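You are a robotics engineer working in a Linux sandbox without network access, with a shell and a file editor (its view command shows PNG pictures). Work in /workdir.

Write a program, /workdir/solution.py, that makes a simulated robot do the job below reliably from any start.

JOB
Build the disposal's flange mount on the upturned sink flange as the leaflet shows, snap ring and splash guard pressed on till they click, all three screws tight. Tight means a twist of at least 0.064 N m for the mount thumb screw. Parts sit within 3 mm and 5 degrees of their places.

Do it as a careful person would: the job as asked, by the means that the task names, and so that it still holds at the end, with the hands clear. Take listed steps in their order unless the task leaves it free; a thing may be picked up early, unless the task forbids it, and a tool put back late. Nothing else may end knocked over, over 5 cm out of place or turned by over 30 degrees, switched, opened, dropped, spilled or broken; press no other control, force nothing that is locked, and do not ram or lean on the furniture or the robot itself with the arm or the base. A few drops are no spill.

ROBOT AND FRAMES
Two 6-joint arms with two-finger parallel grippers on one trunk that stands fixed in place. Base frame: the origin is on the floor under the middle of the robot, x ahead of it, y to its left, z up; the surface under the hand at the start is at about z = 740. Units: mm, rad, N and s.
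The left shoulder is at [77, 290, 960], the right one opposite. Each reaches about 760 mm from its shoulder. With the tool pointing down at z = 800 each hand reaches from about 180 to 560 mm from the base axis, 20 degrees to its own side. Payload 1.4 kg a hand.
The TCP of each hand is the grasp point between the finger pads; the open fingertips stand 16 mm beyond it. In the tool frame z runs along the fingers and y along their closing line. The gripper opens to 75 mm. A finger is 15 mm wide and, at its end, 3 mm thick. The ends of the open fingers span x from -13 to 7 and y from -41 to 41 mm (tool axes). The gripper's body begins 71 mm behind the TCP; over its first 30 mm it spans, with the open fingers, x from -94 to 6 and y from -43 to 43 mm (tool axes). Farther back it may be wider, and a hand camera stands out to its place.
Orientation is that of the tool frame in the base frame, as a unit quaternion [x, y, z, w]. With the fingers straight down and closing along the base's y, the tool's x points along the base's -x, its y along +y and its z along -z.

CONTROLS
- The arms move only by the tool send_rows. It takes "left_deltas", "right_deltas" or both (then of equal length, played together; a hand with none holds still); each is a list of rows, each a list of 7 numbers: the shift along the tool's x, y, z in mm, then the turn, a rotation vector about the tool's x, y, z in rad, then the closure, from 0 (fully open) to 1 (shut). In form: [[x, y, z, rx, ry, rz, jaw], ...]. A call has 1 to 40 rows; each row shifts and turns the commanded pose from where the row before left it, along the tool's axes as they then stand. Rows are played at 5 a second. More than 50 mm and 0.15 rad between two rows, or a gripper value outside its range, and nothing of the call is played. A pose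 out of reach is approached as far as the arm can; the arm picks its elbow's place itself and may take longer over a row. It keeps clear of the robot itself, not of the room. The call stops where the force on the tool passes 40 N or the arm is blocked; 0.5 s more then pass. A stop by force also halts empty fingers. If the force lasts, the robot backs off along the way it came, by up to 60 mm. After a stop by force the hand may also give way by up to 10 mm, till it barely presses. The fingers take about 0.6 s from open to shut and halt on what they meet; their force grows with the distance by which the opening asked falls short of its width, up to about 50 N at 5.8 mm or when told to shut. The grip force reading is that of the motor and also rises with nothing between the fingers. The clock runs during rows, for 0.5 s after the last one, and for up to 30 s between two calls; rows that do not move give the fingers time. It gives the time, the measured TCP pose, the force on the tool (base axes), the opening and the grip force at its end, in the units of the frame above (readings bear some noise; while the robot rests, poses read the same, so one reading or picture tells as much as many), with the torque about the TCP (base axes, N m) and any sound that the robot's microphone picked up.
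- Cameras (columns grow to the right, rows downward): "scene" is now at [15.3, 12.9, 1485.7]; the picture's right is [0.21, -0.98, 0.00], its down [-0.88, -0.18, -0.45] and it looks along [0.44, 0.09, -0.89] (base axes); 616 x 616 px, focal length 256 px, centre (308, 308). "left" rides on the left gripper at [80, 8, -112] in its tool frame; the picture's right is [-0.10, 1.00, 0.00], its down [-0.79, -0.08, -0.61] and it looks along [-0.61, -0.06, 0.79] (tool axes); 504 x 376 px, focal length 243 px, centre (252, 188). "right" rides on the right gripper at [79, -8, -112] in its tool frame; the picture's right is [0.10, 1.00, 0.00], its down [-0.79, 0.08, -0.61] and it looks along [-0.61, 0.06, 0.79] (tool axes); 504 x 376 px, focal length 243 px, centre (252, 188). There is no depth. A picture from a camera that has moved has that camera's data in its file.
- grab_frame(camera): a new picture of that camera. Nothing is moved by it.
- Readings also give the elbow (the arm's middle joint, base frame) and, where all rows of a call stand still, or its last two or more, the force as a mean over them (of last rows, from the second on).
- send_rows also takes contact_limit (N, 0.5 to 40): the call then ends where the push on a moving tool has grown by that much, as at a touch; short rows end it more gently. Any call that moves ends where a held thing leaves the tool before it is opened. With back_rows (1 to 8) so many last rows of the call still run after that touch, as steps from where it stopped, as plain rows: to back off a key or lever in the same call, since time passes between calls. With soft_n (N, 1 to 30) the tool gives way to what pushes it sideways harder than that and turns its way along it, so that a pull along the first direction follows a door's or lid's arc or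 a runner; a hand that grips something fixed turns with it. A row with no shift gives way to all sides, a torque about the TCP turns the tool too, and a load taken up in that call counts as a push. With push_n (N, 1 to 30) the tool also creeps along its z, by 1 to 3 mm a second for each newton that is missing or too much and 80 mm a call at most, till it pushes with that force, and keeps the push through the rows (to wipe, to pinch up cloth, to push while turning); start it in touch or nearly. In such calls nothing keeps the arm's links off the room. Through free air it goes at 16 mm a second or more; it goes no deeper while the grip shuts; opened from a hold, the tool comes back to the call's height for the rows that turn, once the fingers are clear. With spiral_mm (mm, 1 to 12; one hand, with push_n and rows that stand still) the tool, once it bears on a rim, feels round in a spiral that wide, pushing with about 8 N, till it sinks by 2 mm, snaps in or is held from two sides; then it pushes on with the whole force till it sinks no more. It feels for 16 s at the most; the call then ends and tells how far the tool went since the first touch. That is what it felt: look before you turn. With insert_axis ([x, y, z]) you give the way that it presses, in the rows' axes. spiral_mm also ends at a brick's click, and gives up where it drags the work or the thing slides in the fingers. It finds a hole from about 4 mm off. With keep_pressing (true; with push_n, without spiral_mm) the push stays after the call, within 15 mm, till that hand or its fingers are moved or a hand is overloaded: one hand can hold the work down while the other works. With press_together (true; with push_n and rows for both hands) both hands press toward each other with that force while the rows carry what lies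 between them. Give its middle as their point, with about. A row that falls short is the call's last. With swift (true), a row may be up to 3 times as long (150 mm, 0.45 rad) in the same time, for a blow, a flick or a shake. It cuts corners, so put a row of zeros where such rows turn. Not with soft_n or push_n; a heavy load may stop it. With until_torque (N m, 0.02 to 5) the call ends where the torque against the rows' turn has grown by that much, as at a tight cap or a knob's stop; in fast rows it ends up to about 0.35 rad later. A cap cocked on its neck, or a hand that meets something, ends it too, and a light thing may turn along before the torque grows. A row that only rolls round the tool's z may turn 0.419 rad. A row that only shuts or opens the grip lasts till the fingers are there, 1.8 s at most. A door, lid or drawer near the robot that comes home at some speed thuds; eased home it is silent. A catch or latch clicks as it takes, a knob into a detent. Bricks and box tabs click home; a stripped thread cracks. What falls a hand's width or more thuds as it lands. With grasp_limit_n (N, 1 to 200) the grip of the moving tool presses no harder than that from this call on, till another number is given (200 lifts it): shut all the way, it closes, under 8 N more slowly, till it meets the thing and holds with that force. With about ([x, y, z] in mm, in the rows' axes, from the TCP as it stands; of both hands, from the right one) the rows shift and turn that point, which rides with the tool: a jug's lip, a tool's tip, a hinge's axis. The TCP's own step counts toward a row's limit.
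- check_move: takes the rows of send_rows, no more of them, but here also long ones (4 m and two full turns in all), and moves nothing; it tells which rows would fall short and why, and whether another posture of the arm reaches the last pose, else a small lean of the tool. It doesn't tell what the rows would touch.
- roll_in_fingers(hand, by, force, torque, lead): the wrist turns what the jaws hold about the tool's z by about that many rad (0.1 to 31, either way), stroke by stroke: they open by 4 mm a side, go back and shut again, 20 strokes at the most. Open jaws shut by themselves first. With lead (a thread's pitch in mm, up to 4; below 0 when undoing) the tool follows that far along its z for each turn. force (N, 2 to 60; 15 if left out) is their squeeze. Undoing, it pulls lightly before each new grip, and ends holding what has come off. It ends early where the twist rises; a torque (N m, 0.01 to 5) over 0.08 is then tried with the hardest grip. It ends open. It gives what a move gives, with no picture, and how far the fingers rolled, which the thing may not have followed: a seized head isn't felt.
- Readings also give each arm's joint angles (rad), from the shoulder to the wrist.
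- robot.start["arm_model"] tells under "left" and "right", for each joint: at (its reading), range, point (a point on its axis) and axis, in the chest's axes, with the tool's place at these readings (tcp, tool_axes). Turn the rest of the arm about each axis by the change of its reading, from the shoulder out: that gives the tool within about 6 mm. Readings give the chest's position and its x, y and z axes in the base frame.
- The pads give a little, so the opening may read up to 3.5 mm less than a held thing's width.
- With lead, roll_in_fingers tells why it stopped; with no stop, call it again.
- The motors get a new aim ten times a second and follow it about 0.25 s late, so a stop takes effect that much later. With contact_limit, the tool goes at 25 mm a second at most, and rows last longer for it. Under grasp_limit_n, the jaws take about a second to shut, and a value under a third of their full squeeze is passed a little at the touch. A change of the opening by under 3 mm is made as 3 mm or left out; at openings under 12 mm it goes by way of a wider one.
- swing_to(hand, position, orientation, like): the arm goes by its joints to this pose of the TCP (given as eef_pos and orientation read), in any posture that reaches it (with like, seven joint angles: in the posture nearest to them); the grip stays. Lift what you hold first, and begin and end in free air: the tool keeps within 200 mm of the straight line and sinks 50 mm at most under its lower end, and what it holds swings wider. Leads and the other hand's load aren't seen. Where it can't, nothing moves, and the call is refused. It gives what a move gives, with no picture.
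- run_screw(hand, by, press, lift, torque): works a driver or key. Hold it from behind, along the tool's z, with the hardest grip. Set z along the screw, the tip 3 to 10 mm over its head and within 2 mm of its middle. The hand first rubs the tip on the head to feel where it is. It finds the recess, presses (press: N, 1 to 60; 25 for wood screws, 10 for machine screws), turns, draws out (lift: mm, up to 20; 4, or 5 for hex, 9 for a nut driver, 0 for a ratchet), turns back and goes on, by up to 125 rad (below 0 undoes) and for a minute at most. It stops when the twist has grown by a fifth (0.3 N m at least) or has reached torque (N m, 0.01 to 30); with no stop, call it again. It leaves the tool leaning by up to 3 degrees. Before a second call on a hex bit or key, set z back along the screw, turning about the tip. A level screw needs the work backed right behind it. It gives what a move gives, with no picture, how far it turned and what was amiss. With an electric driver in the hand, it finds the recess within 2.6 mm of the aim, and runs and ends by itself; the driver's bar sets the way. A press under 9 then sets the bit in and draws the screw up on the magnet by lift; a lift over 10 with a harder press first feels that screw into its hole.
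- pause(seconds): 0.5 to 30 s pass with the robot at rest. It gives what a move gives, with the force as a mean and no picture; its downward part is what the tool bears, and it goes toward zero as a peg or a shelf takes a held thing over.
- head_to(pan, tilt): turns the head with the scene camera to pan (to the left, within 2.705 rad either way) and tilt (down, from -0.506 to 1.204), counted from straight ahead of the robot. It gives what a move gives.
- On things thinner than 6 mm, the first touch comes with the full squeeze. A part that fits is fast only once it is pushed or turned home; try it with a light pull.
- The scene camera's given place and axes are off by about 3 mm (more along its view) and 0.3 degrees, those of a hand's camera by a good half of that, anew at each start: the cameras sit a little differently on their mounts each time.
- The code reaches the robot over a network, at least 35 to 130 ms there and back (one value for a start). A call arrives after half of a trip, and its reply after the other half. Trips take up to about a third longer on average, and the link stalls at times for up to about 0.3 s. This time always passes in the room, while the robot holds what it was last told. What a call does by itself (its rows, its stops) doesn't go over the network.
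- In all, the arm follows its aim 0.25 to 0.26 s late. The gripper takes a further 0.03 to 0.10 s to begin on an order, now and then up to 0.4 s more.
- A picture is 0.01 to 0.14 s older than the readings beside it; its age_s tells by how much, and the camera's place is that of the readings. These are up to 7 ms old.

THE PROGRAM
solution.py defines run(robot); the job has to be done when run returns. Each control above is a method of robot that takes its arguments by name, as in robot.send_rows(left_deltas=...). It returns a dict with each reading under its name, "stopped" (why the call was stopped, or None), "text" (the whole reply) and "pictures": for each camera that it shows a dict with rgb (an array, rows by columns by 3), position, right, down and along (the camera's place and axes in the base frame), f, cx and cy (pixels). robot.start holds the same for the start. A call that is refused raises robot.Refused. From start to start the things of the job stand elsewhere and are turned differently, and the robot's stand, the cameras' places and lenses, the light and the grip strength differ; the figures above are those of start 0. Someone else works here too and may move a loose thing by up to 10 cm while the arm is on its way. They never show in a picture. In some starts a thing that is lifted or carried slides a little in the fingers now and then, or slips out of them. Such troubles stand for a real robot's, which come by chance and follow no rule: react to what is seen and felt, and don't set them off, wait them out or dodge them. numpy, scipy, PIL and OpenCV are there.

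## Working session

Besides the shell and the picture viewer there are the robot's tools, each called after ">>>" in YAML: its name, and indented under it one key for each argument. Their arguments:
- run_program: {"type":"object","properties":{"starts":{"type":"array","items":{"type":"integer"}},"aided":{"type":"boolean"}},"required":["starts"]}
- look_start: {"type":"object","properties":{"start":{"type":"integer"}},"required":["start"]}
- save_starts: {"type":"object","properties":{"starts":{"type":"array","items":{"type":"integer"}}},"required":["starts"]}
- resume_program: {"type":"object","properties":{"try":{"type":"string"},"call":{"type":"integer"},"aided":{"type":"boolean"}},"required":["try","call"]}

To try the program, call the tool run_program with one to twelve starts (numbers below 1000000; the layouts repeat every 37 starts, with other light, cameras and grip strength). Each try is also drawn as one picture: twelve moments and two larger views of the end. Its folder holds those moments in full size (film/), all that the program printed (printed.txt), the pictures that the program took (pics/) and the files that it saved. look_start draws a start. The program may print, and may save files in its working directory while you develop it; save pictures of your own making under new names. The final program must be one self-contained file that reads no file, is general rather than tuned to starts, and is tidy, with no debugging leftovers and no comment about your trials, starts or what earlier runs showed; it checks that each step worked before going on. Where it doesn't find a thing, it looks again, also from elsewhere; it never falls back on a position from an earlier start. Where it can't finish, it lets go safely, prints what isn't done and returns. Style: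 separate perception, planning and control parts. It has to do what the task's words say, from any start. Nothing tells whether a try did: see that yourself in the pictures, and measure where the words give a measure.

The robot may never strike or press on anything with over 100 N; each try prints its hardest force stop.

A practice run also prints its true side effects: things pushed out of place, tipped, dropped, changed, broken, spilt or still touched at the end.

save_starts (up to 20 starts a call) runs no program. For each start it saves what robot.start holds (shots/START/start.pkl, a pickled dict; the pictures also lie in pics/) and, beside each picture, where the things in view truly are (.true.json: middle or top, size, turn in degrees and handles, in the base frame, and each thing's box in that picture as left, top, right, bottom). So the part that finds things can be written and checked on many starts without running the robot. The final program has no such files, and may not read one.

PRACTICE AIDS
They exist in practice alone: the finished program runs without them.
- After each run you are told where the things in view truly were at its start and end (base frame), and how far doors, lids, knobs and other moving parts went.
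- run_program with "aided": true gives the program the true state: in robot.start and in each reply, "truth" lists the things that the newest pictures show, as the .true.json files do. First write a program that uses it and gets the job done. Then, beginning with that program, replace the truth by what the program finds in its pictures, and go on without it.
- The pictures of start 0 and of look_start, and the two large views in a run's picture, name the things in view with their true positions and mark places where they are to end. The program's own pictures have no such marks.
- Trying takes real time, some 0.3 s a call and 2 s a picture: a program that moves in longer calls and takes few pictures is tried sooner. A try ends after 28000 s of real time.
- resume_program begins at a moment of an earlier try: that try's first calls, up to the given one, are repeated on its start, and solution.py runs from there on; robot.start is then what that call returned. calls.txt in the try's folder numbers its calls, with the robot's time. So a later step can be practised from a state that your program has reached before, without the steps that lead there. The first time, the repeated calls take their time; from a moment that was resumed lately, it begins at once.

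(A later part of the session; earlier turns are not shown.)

```bash
cd /workdir; cat src/k_hand.py src/m_job.py
```

```text
# ======================================================================
# Control: one hand
# ======================================================================

class Trouble(Exception):
    """A step did not work."""


class Hand:
    """Moves one tool to true poses, allowing for the arm's errors, friction and give."""

    LAG = np.array([4.5, 11, 9, 6, 8, 7]) / 1000
    STIFFNESS = np.array([80, 80, 80, 10, 10, 10]) * 1000

    def __init__(self, robot, side):
        self.robot, self.side, self.sign = robot, side, 1 if side == "left" else -1
        self.kinematics = Kinematics(robot.start["arm_model"][side], np.array(robot.start["chest position"]))
        self._read(robot.start)
        self.aim, self.closure, self.report = self.reading, 1 - min(self.opening, 75) / 75, ""
        self.way, self.sag = np.zeros(6), np.zeros(6)
        picture = robot.start["pictures"][side]
        axes = Rotation.from_matrix(np.c_[picture["right"], picture["down"], picture["along"]]).as_matrix()
        self.calibration = Calibration(self.kinematics, inverse(self.reading) @ pose(axes, picture["position"]))
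        self.arm = Arm(self.kinematics, self.calibration)

    def _read(self, reply):
        self.reading = pose(Rotation.from_quat(reply[self.side + "_orientation"]).as_matrix(),
                            reply[self.side + "_eef_pos"])
        self.opening = reply[self.side + "_gripper_width"]
        self.force = np.array(reply[self.side + "_contact_force"])
        self.posture = [float(angle) for angle in reply[self.side + "_joint angles"]]
        self.joints = self.kinematics.solve(self.reading)
        if self.joints is None:
            self.joints = np.array(self.posture)[self.kinematics.moving]

    @property
    def tool(self):
        return self.calibration.tool(self.joints, self.way)

    def look(self):
        picture = self.robot.grab_frame(camera=self.side)["pictures"][self.side]
        view = View(picture, self.calibration.camera(self.tool), self.side, self.opening)
        KEEP(self, view)  # dev
        return view

    def joints_for(self, target, way=None):
        joints = self.calibration.joints_for(target, self.way if way is None else way)
        if self.kinematics.margin(joints) < 0:
            raise Trouble(f"the {self.side} hand cannot reach {target[:3, 3].round()}")
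        return joints

    def send(self, aims, rest=0, **options):
        """Plays rows through these aims, which are poses as the motors read them; tells whether all were played."""
        rows, last, pace = [], self.aim, 2.5 if options.get("swift") else 1
        for aim in aims:
            start, change = last, offset(aim, last)
            parts = math.ceil(max(1e-6, norm(change[:3]) / 45, norm(change[3:]) / 0.148) / pace)
            for part in range(1, parts + 1):
                point = nudged(start, change * part / parts)
                step, last = inverse(last) @ point, point
                rows.append([*map(float, step[:3, 3]), *map(float, rotation_vector(step)), float(self.closure)])
        rows += [[0, 0, 0, 0, 0, 0, float(self.closure)]] * rest
        self.report = ""
        for first in range(0, len(rows), 40):
            reply = self.robot.send_rows(**{self.side + "_deltas": rows[first:first + 40]}, **options)
            self._read(reply)
            self.report += reply["text"]
            if reply["stopped"] or "out of reach" in reply["text"]:
                self._aim_here()
                return False
        self.aim = last
        return True

    def _aim_here(self):
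        """Makes the arm's aim known again after a stop."""
        self.aim, self.sag = self.reading, np.zeros(6)
        try:
            self._read(self.robot.swing_to(hand=self.side, position=self.aim[:3, 3].tolist(), like=self.posture,
                                           orientation=Rotation.from_matrix(self.aim[:3, :3]).as_quat().tolist()))
        except self.robot.Refused:
            pass

    def _aim_for(self, joints):
        return self.kinematics.forward(joints + self.LAG * self.way + self.sag)[0]

    def follow(self, path, rest=1, **options):
        """Moves through joint angles, each motor leading by what its friction takes."""
        aims, farthest = [], self.joints
        for joints in path:
            change = joints - farthest
            moving = (change * self.way > 0) | (np.abs(change) > 0.002)
            self.way, farthest = np.where(moving, np.sign(change), self.way), np.where(moving, joints, farthest)
            aims.append(self._aim_for(joints))
        return self.send(aims, rest, **options)

    def move(self, *targets, stride=25.0):
        """Goes straight from pose to pose."""
        path = []
        for start, target in zip((self.tool, *targets), targets):
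            change = offset(target, start)
            count = max(1, math.ceil(norm(change[:3]) / stride), math.ceil(norm(change[3:]) * 250 / stride))
            path += [self.joints_for(nudged(start, change * k / count)) for k in range(1, count + 1)]
        if not self.follow(path):
            raise Trouble(f"the {self.side} hand was stopped")

    def rise(self, height, stride=25.0):
        """Goes up by a height, and toward the robot as far as the arm's length makes it."""
        above = shift(0, 0, height) @ self.tool
        if self.kinematics.margin(self.calibration.joints_for(above, self.way)) < 0.02:
            above = self.arm.within_reach(above)
        if above is None:
            raise Trouble(f"the {self.side} hand cannot rise")
        self.move(above, stride=stride)

    def swing(self, target, stride=25.0):
        """Goes to a pose by the joints, never sinking under the lower end."""
        start, goal, first = self.joints, self.joints_for(target), self.tool
        count = max(1, math.ceil(norm(target[:3, 3] - first[:3, 3]) / stride),
                    math.ceil(np.abs(goal - start).max() * 250 / stride))
        path = []
        for k in range(1, count):
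            joints = start + (goal - start) * k / count
            frame = self.calibration.tool(joints)
            frame[2, 3] = max(frame[2, 3], min(first[2, 3], target[2, 3]))
            lifted = self.calibration.joints_for(frame)
            path.append(lifted if self.kinematics.margin(lifted) > 0 else joints)
        if not self.follow(path + [goal]):
            raise Trouble(f"the {self.side} hand was stopped on its way")

    def travel(self, target, height=PASSING):
        """Goes up to a clear height, across, and down to a pose."""
        if self.tool[2, 3] < height - 5:
            self.rise(height - self.tool[2, 3])
        above = shift(0, 0, max(0.0, height - target[2, 3])) @ target
        if self.kinematics.margin(self.calibration.joints_for(above, self.way)) < 0.02:
            above = self.arm.within_reach(above)
        if above is None:
            raise Trouble(f"the {self.side} hand cannot reach {target[:3, 3].round()}")
        self.swing(above)
        if not np.allclose(above, target):
            self.move(target)

    def settle(self, target, tolerance=0.5, run_up=15.0, tries=5, point=(0, 0, 0)):
        """Comes down on a pose again and again, till the given point of the tool stops on its mark."""
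        change = self.joints_for(target) - self.joints_for(shift(0, 0, run_up) @ target)
        way = np.where(np.abs(change) > 0.004, np.sign(change), [1, 1, -1, -1, 1, 1])
        goal = self.joints_for(target, way)
        start = goal - way * np.maximum(np.abs(change), [0.012, 0.025, 0.025, 0.02, 0.02, 0.02])
        for attempt in range(tries):
            lifted = shift(0, 0, max(0.0, target[2, 3] + run_up / 2 - self.tool[2, 3])) @ self.tool
            arrived = self.follow([self.joints_for(lifted), start - 0.004 * way])
            self.way = way
            if not (arrived and self.send([self._aim_for(start + (goal - start) * k / 3) for k in range(4)], 1)):
                raise Trouble(f"the {self.side} hand was stopped")
            self.sag = np.clip(self.sag + (goal - self.joints) / min(3.0, attempt + 1.3), -0.012, 0.012)
            miss = apply(self.tool, point) - apply(target, point)
            LOG('      settle', attempt, 'miss', miss, 'f', self.force, 'sag', self.sag * 1000)  # dev
            if norm(miss[:2]) < tolerance and abs(miss[2]) < 2 * tolerance:
                return

    def bear(self, targets, forces, rest=1):
        """Leans on poses with forces, by aiming as far beyond them as the soft joints give."""
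        aims = []
        for target, force in zip(targets, forces):
            joints = self.joints_for(target)
            tool, points, axes = self.kinematics.forward(joints)
            give = np.cross(axes, apply(tool, TIP) - points) @ force / self.STIFFNESS
            aims.append(self.kinematics.forward(joints + give)[0])
        return self.send(aims, rest)

    def grip(self, opening, force=200):
        self.closure, self.sag = 1 - opening / 75, np.zeros(6)
        self.send([], 1, grasp_limit_n=force)

    def park(self):
        home = pose(DOWN, (290, self.sign * 330, 960))
        if norm(self.tool[:3, 3] - home[:3, 3]) > 40:
            self.travel(home)


# ======================================================================
# Control: looking round and moving parts
# ======================================================================

class Load:
    """A part in a hand: where it was taken from, and its pose in the tool frame."""

    def __init__(self, hand, part, origin):
        self.hand, self.part, self.origin = hand, part, origin
        self.held = inverse(hand.tool) @ origin

    @property
    def frame(self):
        return self.hand.tool @ self.held

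    def tool_for(self, frame):
        return frame @ inverse(self.held)


class Worker:
    """The two hands, of which one works at a time, and what they have seen."""

    SIDES = (0, 20), (70, 20), (-70, 20), (35, 30), (-35, 30), (100, 10), (-100, 10), (0, 0)

    def __init__(self, robot):
        self.hands = Hand(robot, "left"), Hand(robot, "right")
        self.bench, self.load = Bench(PARTS), None

    def nearest_hands(self, frame):
        return sorted(self.hands, key=lambda hand: hand.arm.distance(frame[:3, 3]))

    def make_room_for(self, hand):
        for other in self.hands:
            if other is not hand:
                other.park()

    def look_at(self, hand, point, yaw, lean, distance):
        """A view of a point with an empty hand, or None if the arm cannot take the pose."""
        target = hand.arm.within_reach(viewpoint(point, yaw, lean, distance))
        if target is None:
            return None
        self.make_room_for(hand)
        if hand.closure < 1:
            hand.travel(hand.tool, TABLE + 135)
            hand.grip(0)
        hand.travel(target, TABLE + 135)
        return hand.look()

    def find_flange(self, hand):
        """Looks for the board where it was last seen, and then all over the table in front of the robot."""
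        places = [shift(x, y, TABLE) for y in (0, 150, -150) for x in (420, 540, 320)]
        if self.bench.board is not None:
            places = [self.bench.board] + [pose(self.bench.board, place[:3, 3]) for place in places]
        for place in places:
            point = place[:3, 3]
            view = self.look_at(hand, point, hand.arm.heading(point) / 2, 10 * DEG, 390)
            if view and self.bench.see_board(view, near=None if place is self.bench.board else place):
                return
        raise Trouble("the sink flange was not found")

    def check_board(self, hand):
        """A view from where the hand is, in which the board has been found where it was."""
        before, view = self.bench.board, hand.look()
        if not self.bench.see_board(view) or norm(self.bench.board[:2, 3] - before[:2, 3]) > 20:
            raise Trouble("the sink flange is no longer where it was")
        return view

    def fit_fingers(self, hand):
        """Learns where the hand's camera sits from its picture of the open fingers."""
        for x in (0, 0, 100, 200):
            view = hand.look()
            view.blocked[:] = False
            fit = fit_shape(view, finger_shape(hand.opening), hand.tool, [2, 2, 2, 0.002, 0.002, 0.002],
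                            (6, 4, 2.5, 1.5, 1, 1))
            LOG('   fingers %.2f' % fit.support, offset(inverse(hand.tool) @ fit.frame, np.eye(4)))  # dev
            if fit.support > 0.6:
                hand.calibration.mount = inverse(fit.frame) @ view.camera
                return
            hand.travel(pose(DOWN, (300 + x, hand.sign * 330, 920)))

    def calibrate(self, hand):
        """Learns the arm's errors from views of the board; gives the signs of where its label is."""
        hand.calibration.forget()
        self.find_flange(hand)
        signs = np.zeros(4)
        for yaw, lean in ((0, 30), (55, 0), (-45, 5), (-90, 30), (-115, 5), (-20, 15), (-70, 15)):
            view = self.look_at(hand, apply(self.bench.board, (0, 0, 20)), hand.sign * yaw * DEG, lean * DEG, 300)
            fit = view and self.bench.see_board(view)
            if fit:
                hand.calibration.learn(hand.joints, hand.way, fit)
                self.bench.board = hand.calibration.board
                signs += label_signs(fit)
                LOG('   cal', yaw, lean, 'misfit %.1f' % hand.calibration.misfit, fmt(self.bench.board), label_signs(fit))  # dev
            if hand.calibration.misfit > 80:
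                raise Trouble("the sink flange did not keep still")
            if len(hand.calibration.sightings) == 5:
                return signs
        raise Trouble("the sink flange was seen from too few sides")

    def survey(self, hand, parts, yaw=0.0, y=270):
        """Scans one hand's side of the table for loose parts."""
        for x, lean in ((310, 5), (450, 10), (590, 20)):
            point = np.array([x, hand.sign * y, TABLE])
            view = self.look_at(hand, point, yaw, lean * DEG, 380)
            if view:
                self.bench.scan(view, point, parts)

    def inspect(self, hand, part, frame):
        """Looks at a loose part from side after side till its pose is clear; None if it is not there."""
        profile, point, misses, confirmed = np.zeros(360), frame[:3, 3], 0, False
        for yaw, lean in self.SIDES:
            view = self.look_at(hand, point, hand.arm.heading(point) + yaw * DEG, lean * DEG, 250)
            if not view:
                continue
            fits = self.bench.find(view, part, point, 25) or self.bench.find(view, part, point, 140, 8)
            if not fits:
                misses += 1
                if misses >= 2 + 2 * confirmed:
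                    break
                continue
            centred, point, confirmed = norm(fits[0].frame[:2, 3] - point[:2]) < 25, fits[0].frame[:3, 3], True
            if not centred:
                profile[:] = 0
            found = read_turn(fits[0], profile, self.bench.stack()) if part.shape.folds else fits[0].frame
            if found is not None and centred:
                return found
        return None

    def locate(self, part, count=1):
        """The pose of a loose part; of several alike, the one nearest the robot."""
        for yaw, y in ((0, 270), (0.7, 130), (-0.7, 400), (None, None)):
            while self.bench.sightings[part]:
                likeliest = sorted(self.bench.sightings[part], key=lambda sighting: -sighting[0])[:count]
                frame = min((place for _, place in likeliest), key=lambda place: place[0, 3])
                self.bench.forget(part, frame)
                frame = self.inspect(self.nearest_hands(frame)[0], part, frame)
                if frame is not None:
                    self.bench.note(part, frame, 2.0)
                    return frame
            for hand in self.hands if y else ():
                self.survey(hand, [part], yaw * hand.sign, y)
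        raise Trouble(f"the {part.name} was not found")

    def pick(self, hand, part, frame, grasp):
        """Pinches a loose part and lifts it."""
        def seen():
            place = self.bench.refit(hand.look(), part, frame)
            if place is None:
                raise Trouble(f"the {part.name} is no longer where it was")
            return place

        self.make_room_for(hand)
        hand.grip(part.opening)
        hand.travel(shift(0, 0, 60) @ frame @ grasp)
        frame = seen()
        hand.move(shift(0, 0, 25) @ frame @ grasp)
        frame = seen()
        for _ in range(3):
            hand.settle(frame @ grasp, 1.0, run_up=22, tries=3)
            frame = seen()
            miss = apply(inverse(frame @ grasp) @ hand.tool, TIP) - TIP
            LOG('   before grip miss', miss)  # dev
            if np.all(np.abs(miss) < [1.6, 2.0, 1.6]):
                break
        load = Load(hand, part, frame)
        hand.grip(0)
        LOG('   gripped', hand.opening)  # dev
        if not part.fills(hand.opening):
            raise Trouble(f"the {part.name} is not between the fingers")
        self.load = load
        hand.rise(30, stride=5)
        hand.rise(30)
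        self.see_load()
        self.bench.forget(part, frame)

    def see_load(self):
        """Looks how the load sits in the fingers now; gives the view."""
        load = self.load
        view = load.hand.look()
        fit = fit_held(view, load.part.shape, load.hand.tool, load.held, self.bench.stack())
        held = inverse(load.hand.tool) @ fit.frame
        LOG('      held', load.part.name, 'open', load.hand.opening, 'sup %.2f' % fit.support, 'slid', offset(held, load.held) * [1, 1, 1, 57, 57, 57], TRUE(load.part.name, True))  # dev
        SHOW(view, 'held', [(load.part.shape, fit.frame)])  # dev
        if not load.part.fills(load.hand.opening):
            raise Trouble(f"the {load.part.name} slipped out of the fingers")
        if fit.support > 0.45:
            load.held = held
        return view

    def see_load_over(self, goal):
        """The load's pose relative to its goal on the board, from one view of both."""
        if not self.bench.see_board(self.see_load(), [(self.load.part.shape, self.load.frame)]):
            raise Trouble("the sink flange is not in view")
        place = inverse(self.bench.board @ goal) @ self.load.frame
        LOG('   over', fmt(place), 'f', self.load.hand.force)  # dev
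        return place

    def lower(self, goal):
        """Centres the load over its goal, starts it on, and lets go of it as low as the fingers can go."""
        load, hand, part = self.load, self.load.hand, self.load.part

        def at(height):
            return load.tool_for(self.bench.board @ goal @ shift(0, 0, height))

        for _ in range(4):
            for _ in range(5):
                hand.settle(at(part.entry + 4.5), 0.6, point=load.held[:3, 3])
                place = self.see_load_over(goal)
                if norm(place[:2, 3]) < 0.9 and tilt_of(place) < 2 * DEG:
                    break
            hand.move(at(max(part.lowest, part.entry - 8)), stride=3)
            place = self.see_load_over(goal)
            if place[2, 3] < part.entry - 2.5 and tilt_of(place) < 3 * DEG and norm(place[:2, 3]) < 2.5:
                break
            hand.rise(15, stride=5)
        else:
            raise Trouble(f"the {part.name} would not go on")
        if part.lowest < part.entry - 8:
            hand.move(at(part.lowest), stride=4)
            self.see_load_over(goal)  # dev
        self.release()

    def release(self):
        hand, self.load = self.load.hand, None
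        hand.grip(hand.opening + 13)
        hand.rise(20, stride=6)
        hand.rise(40)

    def put_back(self):
        """Sets the load down where it was taken from."""
        hand, tool = self.load.hand, self.load.tool_for(self.load.origin)
        self.bench.note(self.load.part, self.load.origin, 2.0)
        hand.travel(shift(0, 0, 40) @ tool)
        hand.settle(shift(0, 0, 20) @ tool)
        hand.move(shift(0, 0, 1) @ tool, stride=4)
        self.release()

    def recover(self):
        """After trouble: frees any hand that holds no part, and lifts both clear."""
        if self.load and not self.load.part.fills(self.load.hand.opening):
            self.load = None
        for hand in self.hands:
            if hand.tool[2, 3] < TABLE + 130:
                if hand.closure == 1 and hand.opening > 0.6 and not (self.load and self.load.hand is hand):
                    hand.grip(hand.opening + 13)
                hand.rise(25, stride=6)
                hand.travel(hand.tool)
```

```bash
cd /workdir; cat src/n_steps.py dev/devtools.py dev/lib.py dev/vm.py dev/t8.py
```

```text
# ======================================================================
# The job
# ======================================================================

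SEATED_SCREW = 41.5


class Job(Worker):
    """The leaflet's steps. Each can be called again after trouble, and goes on from what is done."""

    def __init__(self, robot):
        super().__init__(robot)
        self.label = np.zeros(4)

    def learn_arm(self, hand):
        if hand.closure < 0.1:
            self.fit_fingers(hand)
        self.label += self.calibrate(hand)
        hand.calibration.agree_with(self.hands[0].calibration)
        self.bench.board = hand.calibration.board
        self.survey(hand, PARTS)

    def read_label(self):
        """Turns the board's frame so that it lies as in the leaflet."""
        LOG('label', self.label)  # dev
        self.bench.board = self.bench.board @ turn(z=self.label.argmax() * math.pi / 2)
        LOG('board', fmt(self.bench.board))  # dev

    def bring_board(self):
        """Pulls the board nearer by its neck, if it lies too far away for the arms."""
        bench = self.bench
        pull = plan_drag([hand.arm for hand in self.hands], bench.board, bench.trays)
        LOG('   pull', pull)  # dev
        if not pull.any() or SPLASH_GUARD in bench.mounted:
            return
        tips = 62 if SNAP in bench.mounted else 59
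        holds = ((hand, plan_hold(hand.arm, bench.board, pull, tips, bench.stack()[1:]))
                 for hand in self.nearest_hands(bench.board))
        hand, hold = next((option for option in holds if option[1] is not None), (None, None))
        if hand is None:
            return
        self.make_room_for(hand)
        hand.grip(22)
        hand.travel(shift(0, 0, 35) @ bench.board @ hold)
        self.check_board(hand)
        hand.move(bench.board @ hold, stride=8)
        hand.grip(0)
        LOG('   neck', hand.opening)  # dev
        if not 2 < hand.opening < 8:
            raise Trouble("the flange's neck is not between the fingers")
        start, way = hand.tool, pull / norm(pull)
        for step in range(1, 40):
            force = min(2.0 * step, 12.0) * (way + 0.3 * UP)
            pulled = hand.bear([shift(*way * 5 * max(0, step - 6)) @ start], [force])
            if not pulled or (hand.tool - start)[:3, 3] @ way > norm(pull) - 4:
                break
        LOG('   pulled', (hand.tool - start)[:3, 3])  # dev
        hand.move(hand.tool)
        bench.board = hand.tool @ inverse(start) @ bench.board
        hand.grip(20)
        hand.rise(45, stride=10)
        self.check_board(hand)

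    def goals(self, part, spot):
        """The ways in which a part may go on at a spot of the board, each with what it costs to set it right."""
        return [(spot @ turn(z=yaw), 1 + abs(part.misturn(yaw)) / 3 if abs(part.misturn(yaw)) > 0.01 else 0)
                for yaw in part.yaws]

    def fetch(self, part, spot, count):
        """Picks a part up in such a way that it can be put on."""
        frame, bench = self.locate(part, count), self.bench
        goals = [(bench.board @ goal @ shift(0, 0, part.lowest), cost) for goal, cost in self.goals(part, spot)]
        for hand in self.nearest_hands(frame):
            cost, grasp, _ = plan_transfer(hand.arm, part, frame, goals, bench.around(frame), bench.stack())
            LOG('   plan', hand.side, cost, grasp is not None and fmt(grasp))  # dev
            if grasp is not None:
                return self.pick(hand, part, frame, grasp)
        raise Trouble(f"the {part.name} lies where it cannot be taken")

    def choose_goal(self, spot):
        load, board = self.load, self.bench.board

        def cost(option):
            tool = load.tool_for(board @ option[0] @ shift(0, 0, load.part.lowest))
            return option[1] + load.hand.arm.strain(tool, 14 + load.part.width[1], self.bench.stack(), 0.5) \
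                + load.hand.arm.strain(shift(0, 0, 40) @ tool)

        best = min(self.goals(load.part, spot), key=cost)
        LOG('   goal', fmt(best[0]), cost(best))  # dev
        if cost(best) == math.inf:
            self.put_back()
            raise Trouble(f"the {load.part.name} cannot be put on as it is held")
        return best[0]

    def carry(self, spot):
        """Brings the load over a spot of the board, following the board if it has been moved; gives the goal."""
        load, bench = self.load, self.bench
        for back in (0, 60, 120, 0, 0):
            goal, before = self.choose_goal(spot), bench.board
            tool = load.tool_for(bench.board @ goal @ shift(0, 0, load.part.entry + 30))
            if back:
                tool = load.hand.arm.within_reach(tool @ shift(-0.1 * back, 0, -1.5 * back))
                if tool is None:
                    continue
            load.hand.travel(tool, PASSING + 10)
            seen = bench.see_board(self.see_load(), [(load.part.shape, load.frame)])
            if seen and not back and norm(bench.board[:2, 3] - before[:2, 3]) < 20:
                return goal
        raise Trouble("the sink flange is not in view")

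    def put_on(self, part, lug=None):
        """Puts a ring over the neck, the guard into it, or a screw into a lug of the mounting ring."""
        bench, key = self.bench, part if lug is None else lug

        def spot():
            if lug is None:
                return np.eye(4)
            return laid(bench.mounted[MOUNTING][1], 0) @ turn(z=lug) @ shift(LUG_RING, 0, 0)

        if key not in bench.mounted:
            if not self.load:
                self.bring_board()
                self.fetch(part, spot(), 1 if lug is None else 3 - len(set(LUG_ANGLES) & set(bench.mounted)))
            hand, goal = self.load.hand, self.carry(spot())
            if lug is not None:
                self.see_ring(self.check_board(hand))
                goal = pose(goal, spot()[:3, 3])
            self.lower(goal)
            bench.mounted[key] = part, goal @ shift(0, 0, part.seat)
        else:
            hand = self.nearest_hands(bench.board)[0]
            self.find_flange(hand)
        fit = bench.see_mounted(self.check_board(hand), key)
        place = inverse(bench.board) @ fit.frame
        if fit.support < 0.35 or abs(place[2, 3] - part.seat) > 4 or tilt_of(place) > 5 * DEG:
            raise Trouble(f"the {part.name} does not sit in its place")

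    def see_ring(self, view):
        """Notes how the mounting ring, with its screws, is turned now."""
        bench, before = self.bench, self.bench.mounted[MOUNTING][1]
        fit = bench.see_mounted(view, MOUNTING, play=0.5)
        if fit.support > 0.4:
            self.note_turn(MOUNTING, laid(inverse(bench.board) @ fit.frame, MOUNTING.seat))

    def note_turn(self, part, place):
        mounted = self.bench.mounted
        change, mounted[part] = place @ inverse(mounted[part][1]), (part, place)
        for lug in set(LUG_ANGLES) & set(mounted) if part is MOUNTING else ():
            mounted[lug] = THUMB_SCREW, change @ mounted[lug][1]

    def read_mounted_turn(self, hand, part):
        """Looks at a mounted ring from side after side till it is clear how it is turned; tells whether it is."""
        bench, profile = self.bench, np.zeros(360)
        for yaw, lean in self.SIDES[:5]:
            point = apply(bench.board, (0, 0, part.seat))
            view = self.look_at(hand, point, hand.arm.heading(point) + yaw * DEG, lean * DEG, 230)
            if view and bench.see_board(view):
                others, noted = bench.stack(part), bench.mounted[part][1]
                fit = fit_shape(view, part.shape, bench.board @ shift(0, 0, noted[2, 3]),
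                                [0.7, 0.7, 0.7, 0.005, 0.005, 0.001], (2, 1.5, 1), others, keys=False)
                frame = read_turn(fit, profile, others)
                if frame is not None:
                    place = laid(inverse(bench.board) @ frame, noted[2, 3])
                    LOG('   turn', part.name, fmt(place), 'noted', fmt(noted), TRUE(part.name, True))  # dev
                    SHOW(view, 'turn', [(part.shape, frame)])  # dev
                    change = part.misturn(yaw_of(place) - yaw_of(noted))
                    self.note_turn(part, level(*place[:3, 3], yaw_of(noted) + change))
                    return True
        return False

    def align(self, part):
        """Pushes a mounted ring round by its tab, ear or a screw's head till it lies as the leaflet shows."""
        bench = self.bench
        radius, half_width, top, marks = {FIBER_GASKET: (74.2, 8.1, 50, [0]), SNAP: (47, 7.2, 72.5, [0]),
                                          MOUNTING: (LUG_RING, 9.7, 92, LUG_ANGLES)}[part]
        hand = min(self.hands, key=lambda hand: norm(hand.tool[:3, 3] - bench.board[:3, 3]))
        for sweeps_left in range(5, -1, -1):
            self.read_mounted_turn(hand, part)
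            place = bench.mounted[part][1]
            yaw, error = yaw_of(place), part.misturn(yaw_of(place))
            if abs(error) < (2.5 if sweeps_left > 2 else 4) * DEG or not sweeps_left:
                return
            plans = ((hand, plan_sweep(hand.arm, bench.board, radius, half_width, top, mark + yaw, mark + yaw - error,
                                       [] if part is SNAP else bench.stack(mark if part is MOUNTING else part)))
                     for hand in self.nearest_hands(bench.board) for mark in marks)
            pusher, path = next((plan for plan in plans if plan[1]), (None, None))
            if not path:
                return
            hand, back = pusher, inverse(bench.board)
            self.make_room_for(hand)
            hand.grip(0)
            hand.travel(shift(0, 0, 25) @ path[0])
            self.check_board(hand)
            hand.move(bench.board @ back @ path[0], stride=6)
            hand.move(*(bench.board @ back @ tool for tool in path[1:-2]), stride=6)
            self.check_board(hand)
            hand.move(*(bench.board @ back @ tool for tool in path[-2:]), stride=2)
            self.note_turn(part, turn(z=-error) @ place)
            hand.move(bench.board @ back @ path[-3], stride=5)
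            hand.rise(30, stride=10)

    def press(self, hand, spot, approach, height, most):
        """Presses down with the fingertips, harder and harder, till something snaps; tells whether it did."""
        bench = self.bench

        def at(z, inward=0.0):
            return bench.board @ shift(0, 0, z) @ spot @ shift(inward, 0, 0)

        hand.travel(at(height + 40, -approach))
        self.check_board(hand)
        for _ in range(3):
            hand.settle(at(height + 19 if approach else height + 6, -approach), 0.7)
            self.check_board(hand)
            if norm((hand.tool - at(0, -approach))[:2, 3]) < 1.2:
                break
        if approach:
            hand.move(at(height + 7, -approach), at(height + 7, approach), stride=3)
        hand.move(at(height, approach), stride=3)
        self.check_board(hand)  # dev
        LOG('   tips', apply(inverse(bench.board) @ hand.tool, (6.6, 0, 16)))  # dev
        for force in range(6, most + 1, 2):
            bearing = hand.bear([at(height, approach)], [-force * UP])
            LOG('      press', force, hand.force, 'lead %.0f' % norm((hand.aim - hand.reading)[:3, 3]))  # dev
            snapped = "heard:" in hand.report
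            if snapped or not bearing:
                break
        if bearing:
            hand.bear([at(height, approach)] * 3, [-share * force * UP for share in (0.6, 0.3, 0)])
        hand.move(at(height + 7, -approach), at(height + 40, -approach), stride=8)
        view = self.check_board(hand)  # dev
        bench.see_mounted(view, SNAP if approach else SPLASH_GUARD)  # dev
        return snapped

    def press_snap_ring(self):
        bench = self.bench
        for hand in self.nearest_hands(bench.board):
            for spot in plan_presses(hand.arm, bench.board, yaw_of(bench.mounted[SNAP][1]))[:3]:
                self.make_room_for(hand)
                hand.grip(75)
                if self.press(hand, spot, 1.8, 59, 36):
                    bench.mounted[SNAP] = SNAP, laid(bench.mounted[SNAP][1], 56)
                    return
        raise Trouble("the snap ring did not click")

    def press_guard(self):
        bench = self.bench
        for hand in self.nearest_hands(bench.board):
            for yaw in (0, 0.8, -0.8):
                yaw += hand.arm.heading(bench.board[:3, 3]) - yaw_of(bench.board)
                spots = [tips_at((0, 0, 0), yaw, lean * DEG) for lean in (0, 10, 20)]
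                spot = min(spots, key=lambda spot: hand.arm.strain(bench.board @ shift(0, 0, 110) @ spot, 69))
                self.make_room_for(hand)
                hand.grip(69)
                if self.press(hand, spot, 0, 89, 36):
                    bench.mounted[SPLASH_GUARD] = SPLASH_GUARD, laid(bench.mounted[SPLASH_GUARD][1], 66)
                    return
        raise Trouble("the splash guard did not click")

    def see_screw(self, hand, lug):
        """The point between a screw's head and its shank at which the fingertips grip, and the screw's height."""
        view = self.check_board(hand)
        self.see_ring(view)
        fit = self.bench.see_mounted(view, lug, play=1.5)
        place = self.bench.mounted[lug][1]
        if fit.support > 0.5:
            place = laid(place, np.clip((inverse(self.bench.board) @ fit.frame)[2, 3], SEATED_SCREW, THUMB_SCREW.seat))
            self.bench.mounted[lug] = THUMB_SCREW, place
        return apply(self.bench.board @ place, (0, 0, THUMB_SCREW.tips)), place[2, 3]

    def tighten(self, lug):
        """Turns a screw's head stroke by stroke till it stalls twice running."""
        bench = self.bench
        head = apply(bench.board @ bench.mounted[lug][1], (0, 0, THUMB_SCREW.tips))
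        hand = self.nearest_hands(shift(*head))[0]
        lean, yaws = plan_stroke(hand.arm, head, bench.stack(lug))
        LOG('   stroke', hand.side, lean, len(yaws))  # dev
        if len(yaws) < 6:
            raise Trouble("a thumb screw cannot be reached")

        def at(yaw, change=(0, 0, 0)):
            return tips_at(head + change, yaw, lean, 8 * lean)

        self.make_room_for(hand)
        hand.grip(THUMB_SCREW.opening)
        hand.travel(at(yaws[0], 30 * UP))
        head, height = self.see_screw(hand, lug)
        hand.settle(at(yaws[0]), 0.8, run_up=18, tries=3)
        fix, stalls = np.zeros(3), 0
        for stroke in range(round(700 / len(yaws))):
            head, height = self.see_screw(hand, lug)
            miss = offset(hand.tool, at(yaws[0]))[:3]
            fix -= 0.8 * miss * (stroke > 0)
            if norm(miss) > 3:
                hand.settle(at(yaws[0]), 1.0, run_up=18, tries=3)
            hand.grip(0, force=22)
            if not THUMB_SCREW.fills(hand.opening):
                raise Trouble("a thumb screw's head is not between the fingers")
            sinking = np.minimum(np.arange(len(yaws)) * 8 / 360, height - SEATED_SCREW)
            path = [hand.joints_for(at(yaw, (fix[2] / 2 - sunk) * UP)) for yaw, sunk in zip(yaws, sinking)]
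< truncated lines 302-313 >
...turned - 0.05] or yaws[:1]
            hand.follow([hand.joints_for(at(yaw, fix - sinking[-1] * UP)) for yaw in done[::-1]], swift=True)
        raise Trouble("a thumb screw does not get tight")

    def lug(self, rank):
        """The angle of the lug that takes the screw of this rank: nearer lugs come first."""
        if not hasattr(self, "lugs"):
            ring = self.bench.board @ self.bench.mounted[MOUNTING][1]
            self.lugs = sorted(LUG_ANGLES, key=lambda lug: self.hands[1].arm.distance(
                apply(ring @ turn(z=lug), (LUG_RING, 0, 0))))
        return self.lugs[rank]

    def steps(self):
        steps = [("look round with the left hand", lambda: self.learn_arm(self.hands[0])),
                 ("look round with the right hand", lambda: self.learn_arm(self.hands[1])),
                 ("find the front of the board", self.read_label),
                 ("put on the fiber gasket", lambda: self.put_on(FIBER_GASKET)),
                 ("turn the fiber gasket", lambda: self.align(FIBER_GASKET)),
                 ("put on the backup ring", lambda: self.put_on(BACKUP)),
                 ("put on the mounting ring", lambda: self.put_on(MOUNTING)),
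                 ("put on the snap ring", lambda: self.put_on(SNAP)),
                 ("turn the snap ring", lambda: self.align(SNAP)),
                 ("press the snap ring home", self.press_snap_ring)]
        for rank in range(3):
            steps += [(f"put in screw {rank + 1}", lambda rank=rank: self.put_on(THUMB_SCREW, self.lug(rank))),
                      (f"tighten screw {rank + 1}", lambda rank=rank: self.tighten(self.lug(rank)))]
        return steps + [("turn the mounting ring", lambda: self.align(MOUNTING)),
                        ("put on the splash guard", lambda: self.put_on(SPLASH_GUARD)),
                        ("press the splash guard home", self.press_guard)]

    def attempt(self, step, tries=4):
        for tries_left in range(tries - 1, -1, -1):
            try:
                return step()
            except Trouble as trouble:
                LOG('TROUBLE', trouble, traceback.extract_tb(trouble.__traceback__)[-2].name)  # dev
                if not tries_left:
                    raise
                self.recover()
                if not self.load and self.bench.board is not None:
                    self.find_flange(self.nearest_hands(self.bench.board)[0])

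    def finish(self):
        """Lets go of any load and takes both hands away."""
        for action in (self.recover, lambda: self.load and self.put_back(), *(hand.park for hand in self.hands)):
            try:
                action()
            except Trouble as trouble:
                print("While clearing away:", trouble)


def run(robot):
    robot = Spy(robot)  # dev
    job = Job(robot)
    job = RESTORE(robot, RESUME) if RESUME else job  # dev
    steps = job.steps()
    for index, (name, step) in enumerate(steps):
        if index < getattr(job, 'index', 0) or index >= STOP: continue  # dev
        job.index = index; CHECKPOINT(job, name)  # dev
        try:
            job.attempt(step)
        except Trouble as trouble:
            print(f"Stopped: {trouble}. Not done:", "; ".join(name for name, _ in steps[index:]))
            break
    job.finish()
    LOG('END t=%.0f' % robot.clock)  # dev


import pickle, sys, os, io, time, traceback
np.set_printoptions(precision=2, suppress=True, linewidth=250)
_out = open('out.txt', 'w')
SPY = [None]
def LOG(*a): print('%4d' % (SPY[0].n if SPY[0] else 0), *a, file=_out); _out.flush()
ORIGIN = {'upturned sink flange': (0, 0, -37), 'mounting ring': (0, -6.5, -8), 'backup ring': (0, 0, -6),
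          'fiber gasket': (-8, 0, -8), 'snap ring': (-1, 0, -7.5), 'splash guard': (0, 0, -10.5), 'mount thumb screw': (0, 0, -25.5)}
def true_frame(t): return level(*t['centre'], t['yaw'] * DEG) @ shift(*ORIGIN[t['name']])
def fmt(T): return '[%.1f %.1f %.1f | yaw %.1f tilt %.1f,%.1f]' % (*T[:3, 3], yaw_of(T if T[2, 2] > 0 else T @ DOWN) / DEG, *(T[:2, 2] * np.sign(T[2, 2]) / DEG))
def TRUE(name, rel=False):
    ts = SPY[0].truth or []; b = [t for t in ts if t['name'] == 'upturned sink flange']; o = []
    for t in ts:
        if t['name'].endswith(name):
            T = true_frame(t)
            if rel and b:
                T = inverse(true_frame(b[0])) @ T
                if norm(T[:2, 3]) > 120: continue
            o.append('(%.0f %.0f %.0f y%.0f t%d)' % (*T[:3, 3], yaw_of(T) / DEG, t['tilt']))
    return 'TRUE ' + ' '.join(o) if o else ''
class Spy:
    def __init__(s, robot): s.r = robot; s.start = robot.start; s.Refused = robot.Refused; s.n = 0; s.truth = None; s.clock = 0; SPY[0] = s
    def __getattr__(s, k):
        if k.startswith('__'): raise AttributeError(k)
        def call(**kw):
            s.n += 1
            try: d = getattr(s.r, k)(**kw)
            except s.Refused as e: LOG('   REFUSED', k, e); raise
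            if k == 'grab_frame': s.truth = d.get('truth'); s.pic = list(d['pictures'].values())[0]
            else:
                s.clock = d.get('clock', s.clock); s.last = d
                extra = [l for l in d['text'].split('\n') if not l.startswith(('clock', 'left_', 'right_', 'chest', 'head pan', 'left joints allow', 'right joints allow', 'stops so far'))]
                if extra: LOG('   [t=%.0f %s %s]' % (s.clock, k, {a: b for a, b in kw.items() if a in ('until_torque', 'push_n', 'contact_limit')}), extra)
            return d
        return call
def KEEP(hand, view):
    s = SPY[0]; view.n = s.n
    pickle.dump(dict(png=cv2.imencode('.png', s.pic['rgb'])[1], pic={k: v for k, v in s.pic.items() if k != 'rgb'}, camera=view.camera, side=hand.side, opening=hand.opening, tool=hand.tool, joints=hand.joints, way=hand.way, truth=s.truth), open('p%04d.pkl' % s.n, 'wb'))
def SHOW(view, tag, items):
    names = {id(v): k for k, v in globals().items() if isinstance(v, Shape)}
    with open('shown.pkl', 'ab') as f: pickle.dump((view.n, tag, [(names[id(s)], T) for s, T in items]), f)
def _named(): return {k: v for k, v in globals().items() if isinstance(v, (Shape, Part))}
def CHECKPOINT(job, name):
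    ids = {id(v): k for k, v in _named().items()}; ids[id(SPY[0])] = 'robot'
    class P(pickle.Pickler):
        def persistent_id(self, o):
            if id(o) in ids: return ids[id(o)]
            if isinstance(o, type) and o.__name__ in globals() and globals()[o.__name__] is o and o.__module__ == __name__: return 'class ' + o.__name__
    with open('ck%04d.pkl' % SPY[0].n, 'wb') as f: P(f).dump((SPY[0].n, job))
    LOG('CHECKPOINT', name, 't=%.0f' % SPY[0].clock)
def RESTORE(robot, path):
    class U(pickle.Unpickler):
        def persistent_load(self, k): return robot if k == 'robot' else globals()[k.split()[-1]]
    robot.n, job = U(open(path, 'rb')).load(); return job
import pickle, glob, sys, time, os
from PIL import Image
def LOG(*a): pass
for _f in sorted(glob.glob('/workdir/src/[a-y]_*.py')): exec(compile(open(_f).read(), _f, 'exec'))
np.set_printoptions(precision=2, suppress=True, linewidth=170)
def load(f):
    d = pickle.load(open(f, 'rb')); d['pic'] = list(d['pictures'].values())[0]; return d
def rundir(run): return glob.glob('/workdir/runs/%s*' % run)[0] if not run.startswith('/') else run
def kept(run, n):
    d = pickle.load(open('%s/p%04d.pkl' % (rundir(run), n), 'rb')); d['pic']['rgb'] = d['rgb'] = cv2.imdecode(d['png'], 1)
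    d['view'] = View(d['pic'], d['camera'], d['side'], d['opening']); return d
def shown(run):
    o = []
    with open(rundir(run) + '/shown.pkl', 'rb') as f:
        while True:
            try: n, tag, items = pickle.load(f)
            except EOFError: return o
            o.append((n, tag, [(globals()[s], T) for s, T in items if s in globals()]))
def truth(d, name): return [t for t in d['truth'] or [] if t['name'].endswith(name)]
def overlay(view, rgb, items, sc=3, crop=True, size=None, dot=14):
    im = cv2.resize(rgb, None, fx=sc, fy=sc, interpolation=cv2.INTER_CUBIC); allp = [np.zeros((0, 2))]
    for k, (shape, frame, *o) in enumerate(items):
        rows, px, out = view.expect(shape, frame, *(o or [[(s, T) for j, (s, T, *_) in enumerate(items) if j != k]]))
        if shape is not BOARD or len(items) == 1: allp.append(px)
        for (u, v), r in zip(px, rows): cv2.circle(im, (int((u * sc - .5) * 16), int((v * sc - .5) * 16)), dot, (255, 0, 255) if not r[13] else (0, 255, 255), -1, cv2.LINE_AA, 4)
    px = np.vstack(allp)
    if crop and len(px):
        a = np.maximum((px.min(0) - 20) * sc, 0).astype(int); b = ((px.max(0) + 20) * sc).astype(int); im = im[a[1]:b[1], a[0]:b[0]]
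    if size: k = size / max(im.shape[:2]); im = cv2.resize(im, None, fx=k, fy=k, interpolation=cv2.INTER_AREA if k < 1 else cv2.INTER_CUBIC)
    return im
def sheet(ims, cols, out='/workdir/m.png', rot=True, labels=None):
    H = max(m.shape[0] for m in ims); W = max(m.shape[1] for m in ims)
    o = np.zeros((H * ((len(ims) + cols - 1) // cols), W * cols, 3), np.uint8)
    for i, m in enumerate(ims):
        m = np.ascontiguousarray(m[::-1, ::-1] if rot else m)
        if labels: cv2.putText(m, str(labels[i]), (3, 14), 0, 0.5, (255, 255, 0), 1, cv2.LINE_AA)
        o[(i // cols) * H:(i // cols) * H + m.shape[0], (i % cols) * W:(i % cols) * W + m.shape[1]] = m
    Image.fromarray(o).save(out)
ORIGIN = {'upturned sink flange': (0, 0, -37), 'mounting ring': (0, -6.5, -8), 'backup ring': (0, 0, -6),'fiber gasket': (-8, 0, -8), 'snap ring': (-1, 0, -7.5), 'splash guard': (0, 0, -10.5), 'mount thumb screw': (0, 0, -25.5)}
def true_frame(t): return level(*t['centre'], t['yaw'] * DEG) @ shift(*ORIGIN[t['name']])
def fmt(T): return '[%.1f %.1f %.1f | yaw %.1f tilt %.1f,%.1f]' % (*T[:3, 3], yaw_of(T if T[2, 2] > 0 else T @ DOWN) / DEG, *(T[:2, 2] * np.sign(T[2, 2]) / DEG))
def rawview(pic, side, opening):
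    return View(pic, pose(Rotation.from_matrix(np.c_[pic['right'], pic['down'], pic['along']]).as_matrix(), pic['position']), side, opening)
"""vm.py cols mode(f=full, c=crop, r=raw full, z=raw crop) RUN sel... [RUN sel...]; sel = n | a:b | tag"""
exec(open('/workdir/dev/lib.py').read())
cols, mode = int(sys.argv[1]), sys.argv[2]; ims, labels = [], []
for a in sys.argv[3:]:
    if '_start' in a:
        run = a; S = shown(run); ns = sorted(int(f[-8:-4]) for f in glob.glob(rundir(run) + '/p[0-9]*.pkl')); continue
    if ':' in a: lo, hi = map(int, a.split(':')); sel = [n for n in ns if lo <= n <= hi]
    elif a.isdigit(): sel = [max(n for n in ns if n <= int(a))]
    else: sel = sorted({n for n, tag, _ in S if a in tag})
    for n in sel:
        d = kept(run, n); mine = [(t, i) for m, t, i in S if m == n]; items = {}
        for t, i in mine:
            for k, (s, T) in enumerate(i): items[(id(s), *(np.round(T[:2, 3] / 30) if s in (SCREW, SCREW_IN_SLEEVE) else ()))] = (s, T)
        W = min(1000, 2000 // cols)
        im = overlay(d['view'], d['rgb'], list(items.values()), 3 if mode in 'cz' else 2, mode in 'cz', W, dot=0 if mode in 'rz' else 14) if mode != 'r' else cv2.resize(d['rgb'], None, fx=W / 504, fy=W / 504, interpolation=cv2.INTER_CUBIC)
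        if mode == 'z':
            import itertools as _i
            px = np.vstack([np.zeros((0, 2))] + [d['view'].expect(s, T)[1] for s, T in items.values() if s is not BOARD or len(items) == 1]); im = d['rgb']
            if len(px): a_ = np.maximum(px.min(0) - 20, 0).astype(int); b_ = (px.max(0) + 20).astype(int); im = im[a_[1]:b_[1], a_[0]:b_[0]]
            k = W / max(im.shape[:2]); im = cv2.resize(im, None, fx=k, fy=k, interpolation=cv2.INTER_CUBIC)
        if mode in 'fr': im = im[:int(im.shape[0] * .8)]
        ims.append(im); labels.append('%s %d %s' % (run.split('_')[-1], n, mine[-1][0] if mine else ''))
sheet(ims, cols, labels=labels)
exec(open('/workdir/dev/lib.py').read())
import json
ORIGIN['backup ring tray']=(0,0,0); ORIGIN['mounting ring tray']=(0,0,0)
for s in (range(int(sys.argv[1]),37,2) if len(sys.argv)==2 else map(int,sys.argv[2:])):
    t0=time.time(); d=pickle.load(open(f'shots/{s}/start.pkl','rb')); th={}
    for c in ('scene','left','right'):
        for t in json.load(open(f'shots/{s}/pics/000_{c}.true.json'))['things']: th[(t['name'],*t['centre'])]=t
    th=list(th.values()); T=lambda n:[true_frame(t) for t in th if t['name']==n]
    arms=[]
    for side in ('left','right'):
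        k=Kinematics(d['arm_model'][side],np.array(d['chest position'])); arms.append(Arm(k,Calibration(k,np.eye(4))))
    board=T('upturned sink flange')[0]
    trays=np.vstack([apply(f,[(x,y,0) for x in range(-125,126,5) for y in range(-165,166,5)])[:,:2] for n in ('backup ring tray','mounting ring tray') for f in T(n)])
    pull=plan_drag(arms,board,trays); board=shift(*pull)@board
    o='%2d pull %d,%d dL %d dR %d'%(s,*pull[:2],arms[0].distance(board[:3,3]),arms[1].distance(board[:3,3])); around=[(BOARD,board)]; ear=0
    def lean_of(g): return -round(math.asin(g[2,0])/DEG)
    for part,n in zip(PARTS,('fiber gasket','backup ring','mounting ring','snap ring','mount thumb screw','splash guard')):
        arm=arms[0 if part in (FIBER_GASKET,BACKUP) else 1]
        if part is THUMB_SCREW:
            S=sorted((T(n)*3)[:3],key=lambda f:f[0,3]) if T(n) else [shift(-65-50*k,0,3)@T('splash guard')[0] for k in (2,1,0)]
            for i,a in enumerate(LUG_ANGLES):
                hole=board@turn(z=a)@shift(LUG_RING,0,47)
                c,g,goal=plan_transfer(arm,part,pose(place=S[i][:3,3]),[(pose(place=hole[:3,3])@turn(z=y),0) for y in part.yaws],[(SCREW,f) for f in S[i+1:] if norm(f-S[i])>9]+[(GUARD,T('splash guard')[0])],around)
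                head=apply(hole,(0,0,34)); l,ys=plan_stroke(min(arms,key=lambda a:a.distance(head)),head,around)
                o+=' | scr %.1f l%s n%d'%(c,lean_of(g) if g is not None else '',len(ys)); around.append((SCREW,hole@shift(0,0,-5.5)))
            w=[plan_sweep(arms[0],board,LUG_RING,9.7,92,a-.3,a,[around[0]]+[x for j,x in enumerate(around[-3:]) if j!=i]) is not None for i,a in enumerate(LUG_ANGLES)]; o+=' sw%d'%sum(w)
            continue
        f=part.shape.folds
        goals=[(board@level(0,0,max(part.lowest,part.seat)+(4 if part in(MOUNTING,SNAP) else 0),y),0 if not f or abs(wrap(y,2*math.pi/f))<.01 else 1+abs(wrap(y,2*math.pi/f))/3) for y in part.yaws]
        c,g,goal=plan_transfer(arm,part,T(n)[0],goals,[(BOARD,board)],around)
        if g is None: o+=' | %s NONE'%n[:3]; continue
        y=wrap(yaw_of(inverse(board)@goal),2*math.pi/max(f,1)) if f else 0
        o+=' | %s %.1f l%d'%(n[:3],c,lean_of(g))+(' y%d'%(y/DEG) if abs(y)>.01 else '')
        if abs(y)>.01 and f==1:
            ok=[plan_sweep(a,board,*((74.2,8,50) if part is FIBER_GASKET else (47,7.2,72.5)),y,0,[(BOARD,board)] if part is FIBER_GASKET else []) is not None for a in arms]; o+=' sw%d%d'%tuple(ok)
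        if part is SNAP: o+=' pr%d'%len(plan_presses(arms[0],board,0))
        around.append((part.shape,board@shift(0,0,part.seat)))
    print(o,'t%.0f'%(time.time()-t0),flush=True)
```

```bash
cd /workdir; sed -n 292,320p src/n_steps.py; ls runs | tail -12; cat runs/037_start1/out.txt | cut -c1-220 | tail -50
```

```text
            head, height = self.see_screw(hand, lug)
            miss = offset(hand.tool, at(yaws[0]))[:3]
            fix -= 0.8 * miss * (stroke > 0)
            if norm(miss) > 3:
                hand.settle(at(yaws[0]), 1.0, run_up=18, tries=3)
            hand.grip(0, force=22)
            if not THUMB_SCREW.fills(hand.opening):
                raise Trouble("a thumb screw's head is not between the fingers")
            sinking = np.minimum(np.arange(len(yaws)) * 8 / 360, height - SEATED_SCREW)
            path = [hand.joints_for(at(yaw, (fix[2] / 2 - sunk) * UP)) for yaw, sunk in zip(yaws, sinking)]
            opening = hand.opening  # dev
            hand.follow(path[1:], until_torque=0.1)
            turned = wrap(yaws[0] - yaw_of(hand.tool @ DOWN) - 2) + 2
            stalls = stalls + 1 if "torque grew" in hand.report and (not stalls or turned < 0.9) else 0
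            LOG('   stroke', stroke, 'h %.1f' % height, 'miss', miss, 'fix', fix, 'open', opening, hand.opening, 'turned %.0f' % (turned / DEG), 'stalls', stalls, 'end', offset(hand.tool, at(yaws[-1]))[:3], 'f', hand.force)  # dev
            hand.grip(THUMB_SCREW.opening)
            if stalls == 2:
                hand.rise(30, stride=10)
                if self.see_screw(hand, lug)[1] > SEATED_SCREW + 2.5:
                    raise Trouble("a thumb screw is stuck before its seat")
                return
            done = [yaw for yaw in yaws[::2] if yaws[0] - yaw < turned - 0.05] or yaws[:1]
            hand.follow([hand.joints_for(at(yaw, fix - sinking[-1] * UP)) for yaw in done[::-1]], swift=True)
        raise Trouble("a thumb screw does not get tight")

    def lug(self, rank):
        """The angle of the lug that takes the screw of this rank: nearer lugs come first."""
        if not hasattr(self, "lugs"):
            ring = self.bench.board @ self.bench.mounted[MOUNTING][1]
036_start13
036_start18
036_start24
036_start31
036_start5
036_start7
037_start0
037_start1
037_start13
037_start24
037_start5
037_start7
 198    [t=332 send_rows {}] ['hardest press of base, trunk or arm so far: 44 N']
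 200    [t=334 send_rows {}] ['hardest press of base, trunk or arm so far: 44 N']
 202    [t=339 send_rows {}] ['hardest press of base, trunk or arm so far: 44 N']
 203    [t=342 send_rows {}] ['hardest press of base, trunk or arm so far: 44 N']
 204       found fiber gasket sup 0.85 merit 0.85 [429.7 434.5 753.8 | yaw 0.0 tilt 0.0,0.7] TRUE (425 441 752 y65 t1)
 205    [t=345 send_rows {}] ['hardest press of base, trunk or arm so far: 44 N']
 206       found fiber gasket sup 0.90 merit 0.90 [431.6 435.0 754.2 | yaw 0.0 tilt -0.1,0.5] TRUE (425 441 752 y65 t1)
 207    [t=348 send_rows {}] ['hardest press of base, trunk or arm so far: 44 N']
 208       found fiber gasket sup 0.96 merit 0.77 [431.0 435.9 754.7 | yaw 0.0 tilt -0.8,0.8] TRUE (425 441 752 y65 t1)
 209    [t=351 send_rows {}] ['hardest press of base, trunk or arm so far: 44 N']
 210    [t=355 send_rows {}] ['the right forearm leant on something, up to 43 N', 'hardest press of base, trunk or arm so far: 44 N', 'stopped in row 13 (right hand): the arm was blocked (forearm on something outside); t
 211    [t=355 swing_to {}] ['the right forearm leant on something, up to 6 N', 'hardest press of base, trunk or arm so far: 44 N']
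 211 TROUBLE the right hand was stopped on its way travel
 212    [t=358 send_rows {}] ['hardest press of base, trunk or arm so far: 44 N']
 213    [t=361 send_rows {}] ['hardest press of base, trunk or arm so far: 44 N']
 214       board sup 0.91 merit 0.91 [465.5 84.1 739.5 | yaw -17.8 tilt 0.0,-0.0] TRUE (460 92 740 y-17 t0)
 214    pull [0. 0. 0.]
 215    [t=364 send_rows {}] ['hardest press of base, trunk or arm so far: 44 N']
 216       found fiber gasket sup 0.84 merit 0.84 [430.6 431.5 754.5 | yaw 0.0 tilt -0.0,1.1] TRUE (425 441 752 y65 t1)
 217    [t=367 send_rows {}] ['hardest press of base, trunk or arm so far: 44 N']
 218       found fiber gasket sup 0.88 merit 0.88 [431.4 432.1 755.4 | yaw 0.0 tilt 0.3,0.9] TRUE (425 441 752 y65 t1)
 219    [t=369 send_rows {}] ['hardest press of base, trunk or arm so far: 44 N']
 221    [t=372 send_rows {}] ['hardest press of base, trunk or arm so far: 44 N']
 222    [t=374 send_rows {}] ['hardest press of base, trunk or arm so far: 44 N']
 224    [t=377 send_rows {}] ['hardest press of base, trunk or arm so far: 44 N']
 226    [t=379 send_rows {}] ['hardest press of base, trunk or arm so far: 44 N']
 228    [t=382 send_rows {}] ['hardest press of base, trunk or arm so far: 44 N']
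 229    [t=386 send_rows {}] ['hardest press of base, trunk or arm so far: 44 N']
 230       found fiber gasket sup 0.87 merit 0.76 [432.2 430.3 755.1 | yaw 0.0 tilt -0.6,1.0] TRUE (425 441 752 y65 t1)
 231    [t=389 send_rows {}] ['hardest press of base, trunk or arm so far: 44 N']
 232       found fiber gasket sup 0.89 merit 0.89 [432.7 428.7 755.6 | yaw 0.0 tilt -0.1,0.9] TRUE (425 441 752 y65 t1)
 233    [t=392 send_rows {}] ['hardest press of base, trunk or arm so far: 44 N']
 234       found fiber gasket sup 0.89 merit 0.89 [432.6 428.3 754.3 | yaw -0.0 tilt 0.0,1.0] TRUE (425 441 752 y65 t1)
 235    [t=396 send_rows {}] ['hardest press of base, trunk or arm so far: 44 N']
 236    [t=400 send_rows {}] ['hardest press of base, trunk or arm so far: 44 N']
 238    [t=403 send_rows {}] ['hardest press of base, trunk or arm so far: 44 N']
 240    [t=406 send_rows {}] ['hardest press of base, trunk or arm so far: 44 N']
 242    [t=410 send_rows {}] ['hardest press of base, trunk or arm so far: 44 N']
 243    [t=413 send_rows {}] ['hardest press of base, trunk or arm so far: 44 N']
 244       found fiber gasket sup 0.83 merit 0.83 [429.6 434.0 753.6 | yaw 0.0 tilt -0.0,0.8] TRUE (425 441 752 y65 t1)
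 245    [t=415 send_rows {}] ['hardest press of base, trunk or arm so far: 44 N']
 246       found fiber gasket sup 0.90 merit 0.90 [431.8 435.5 754.1 | yaw -0.0 tilt -0.0,0.3] TRUE (425 441 752 y65 t1)
 247    [t=418 send_rows {}] ['hardest press of base, trunk or arm so far: 44 N']
 248       found fiber gasket sup 0.96 merit 0.78 [431.7 435.4 754.3 | yaw -0.0 tilt -0.5,0.7] TRUE (425 441 752 y65 t1)
 249    [t=422 send_rows {}] ['hardest press of base, trunk or arm so far: 44 N']
 250    [t=425 send_rows {}] ['the right forearm leant on something, up to 44 N', 'hardest press of base, trunk or arm so far: 44 N', 'stopped in row 13 (right hand): the arm was blocked (forearm on something outside); t
 251    [t=426 swing_to {}] ['the right forearm leant on something, up to 6 N', 'hardest press of base, trunk or arm so far: 44 N']
 251 TROUBLE the right hand was stopped on its way travel
 252    [t=429 send_rows {}] ['hardest press of base, trunk or arm so far: 44 N']
 252 END t=429
```

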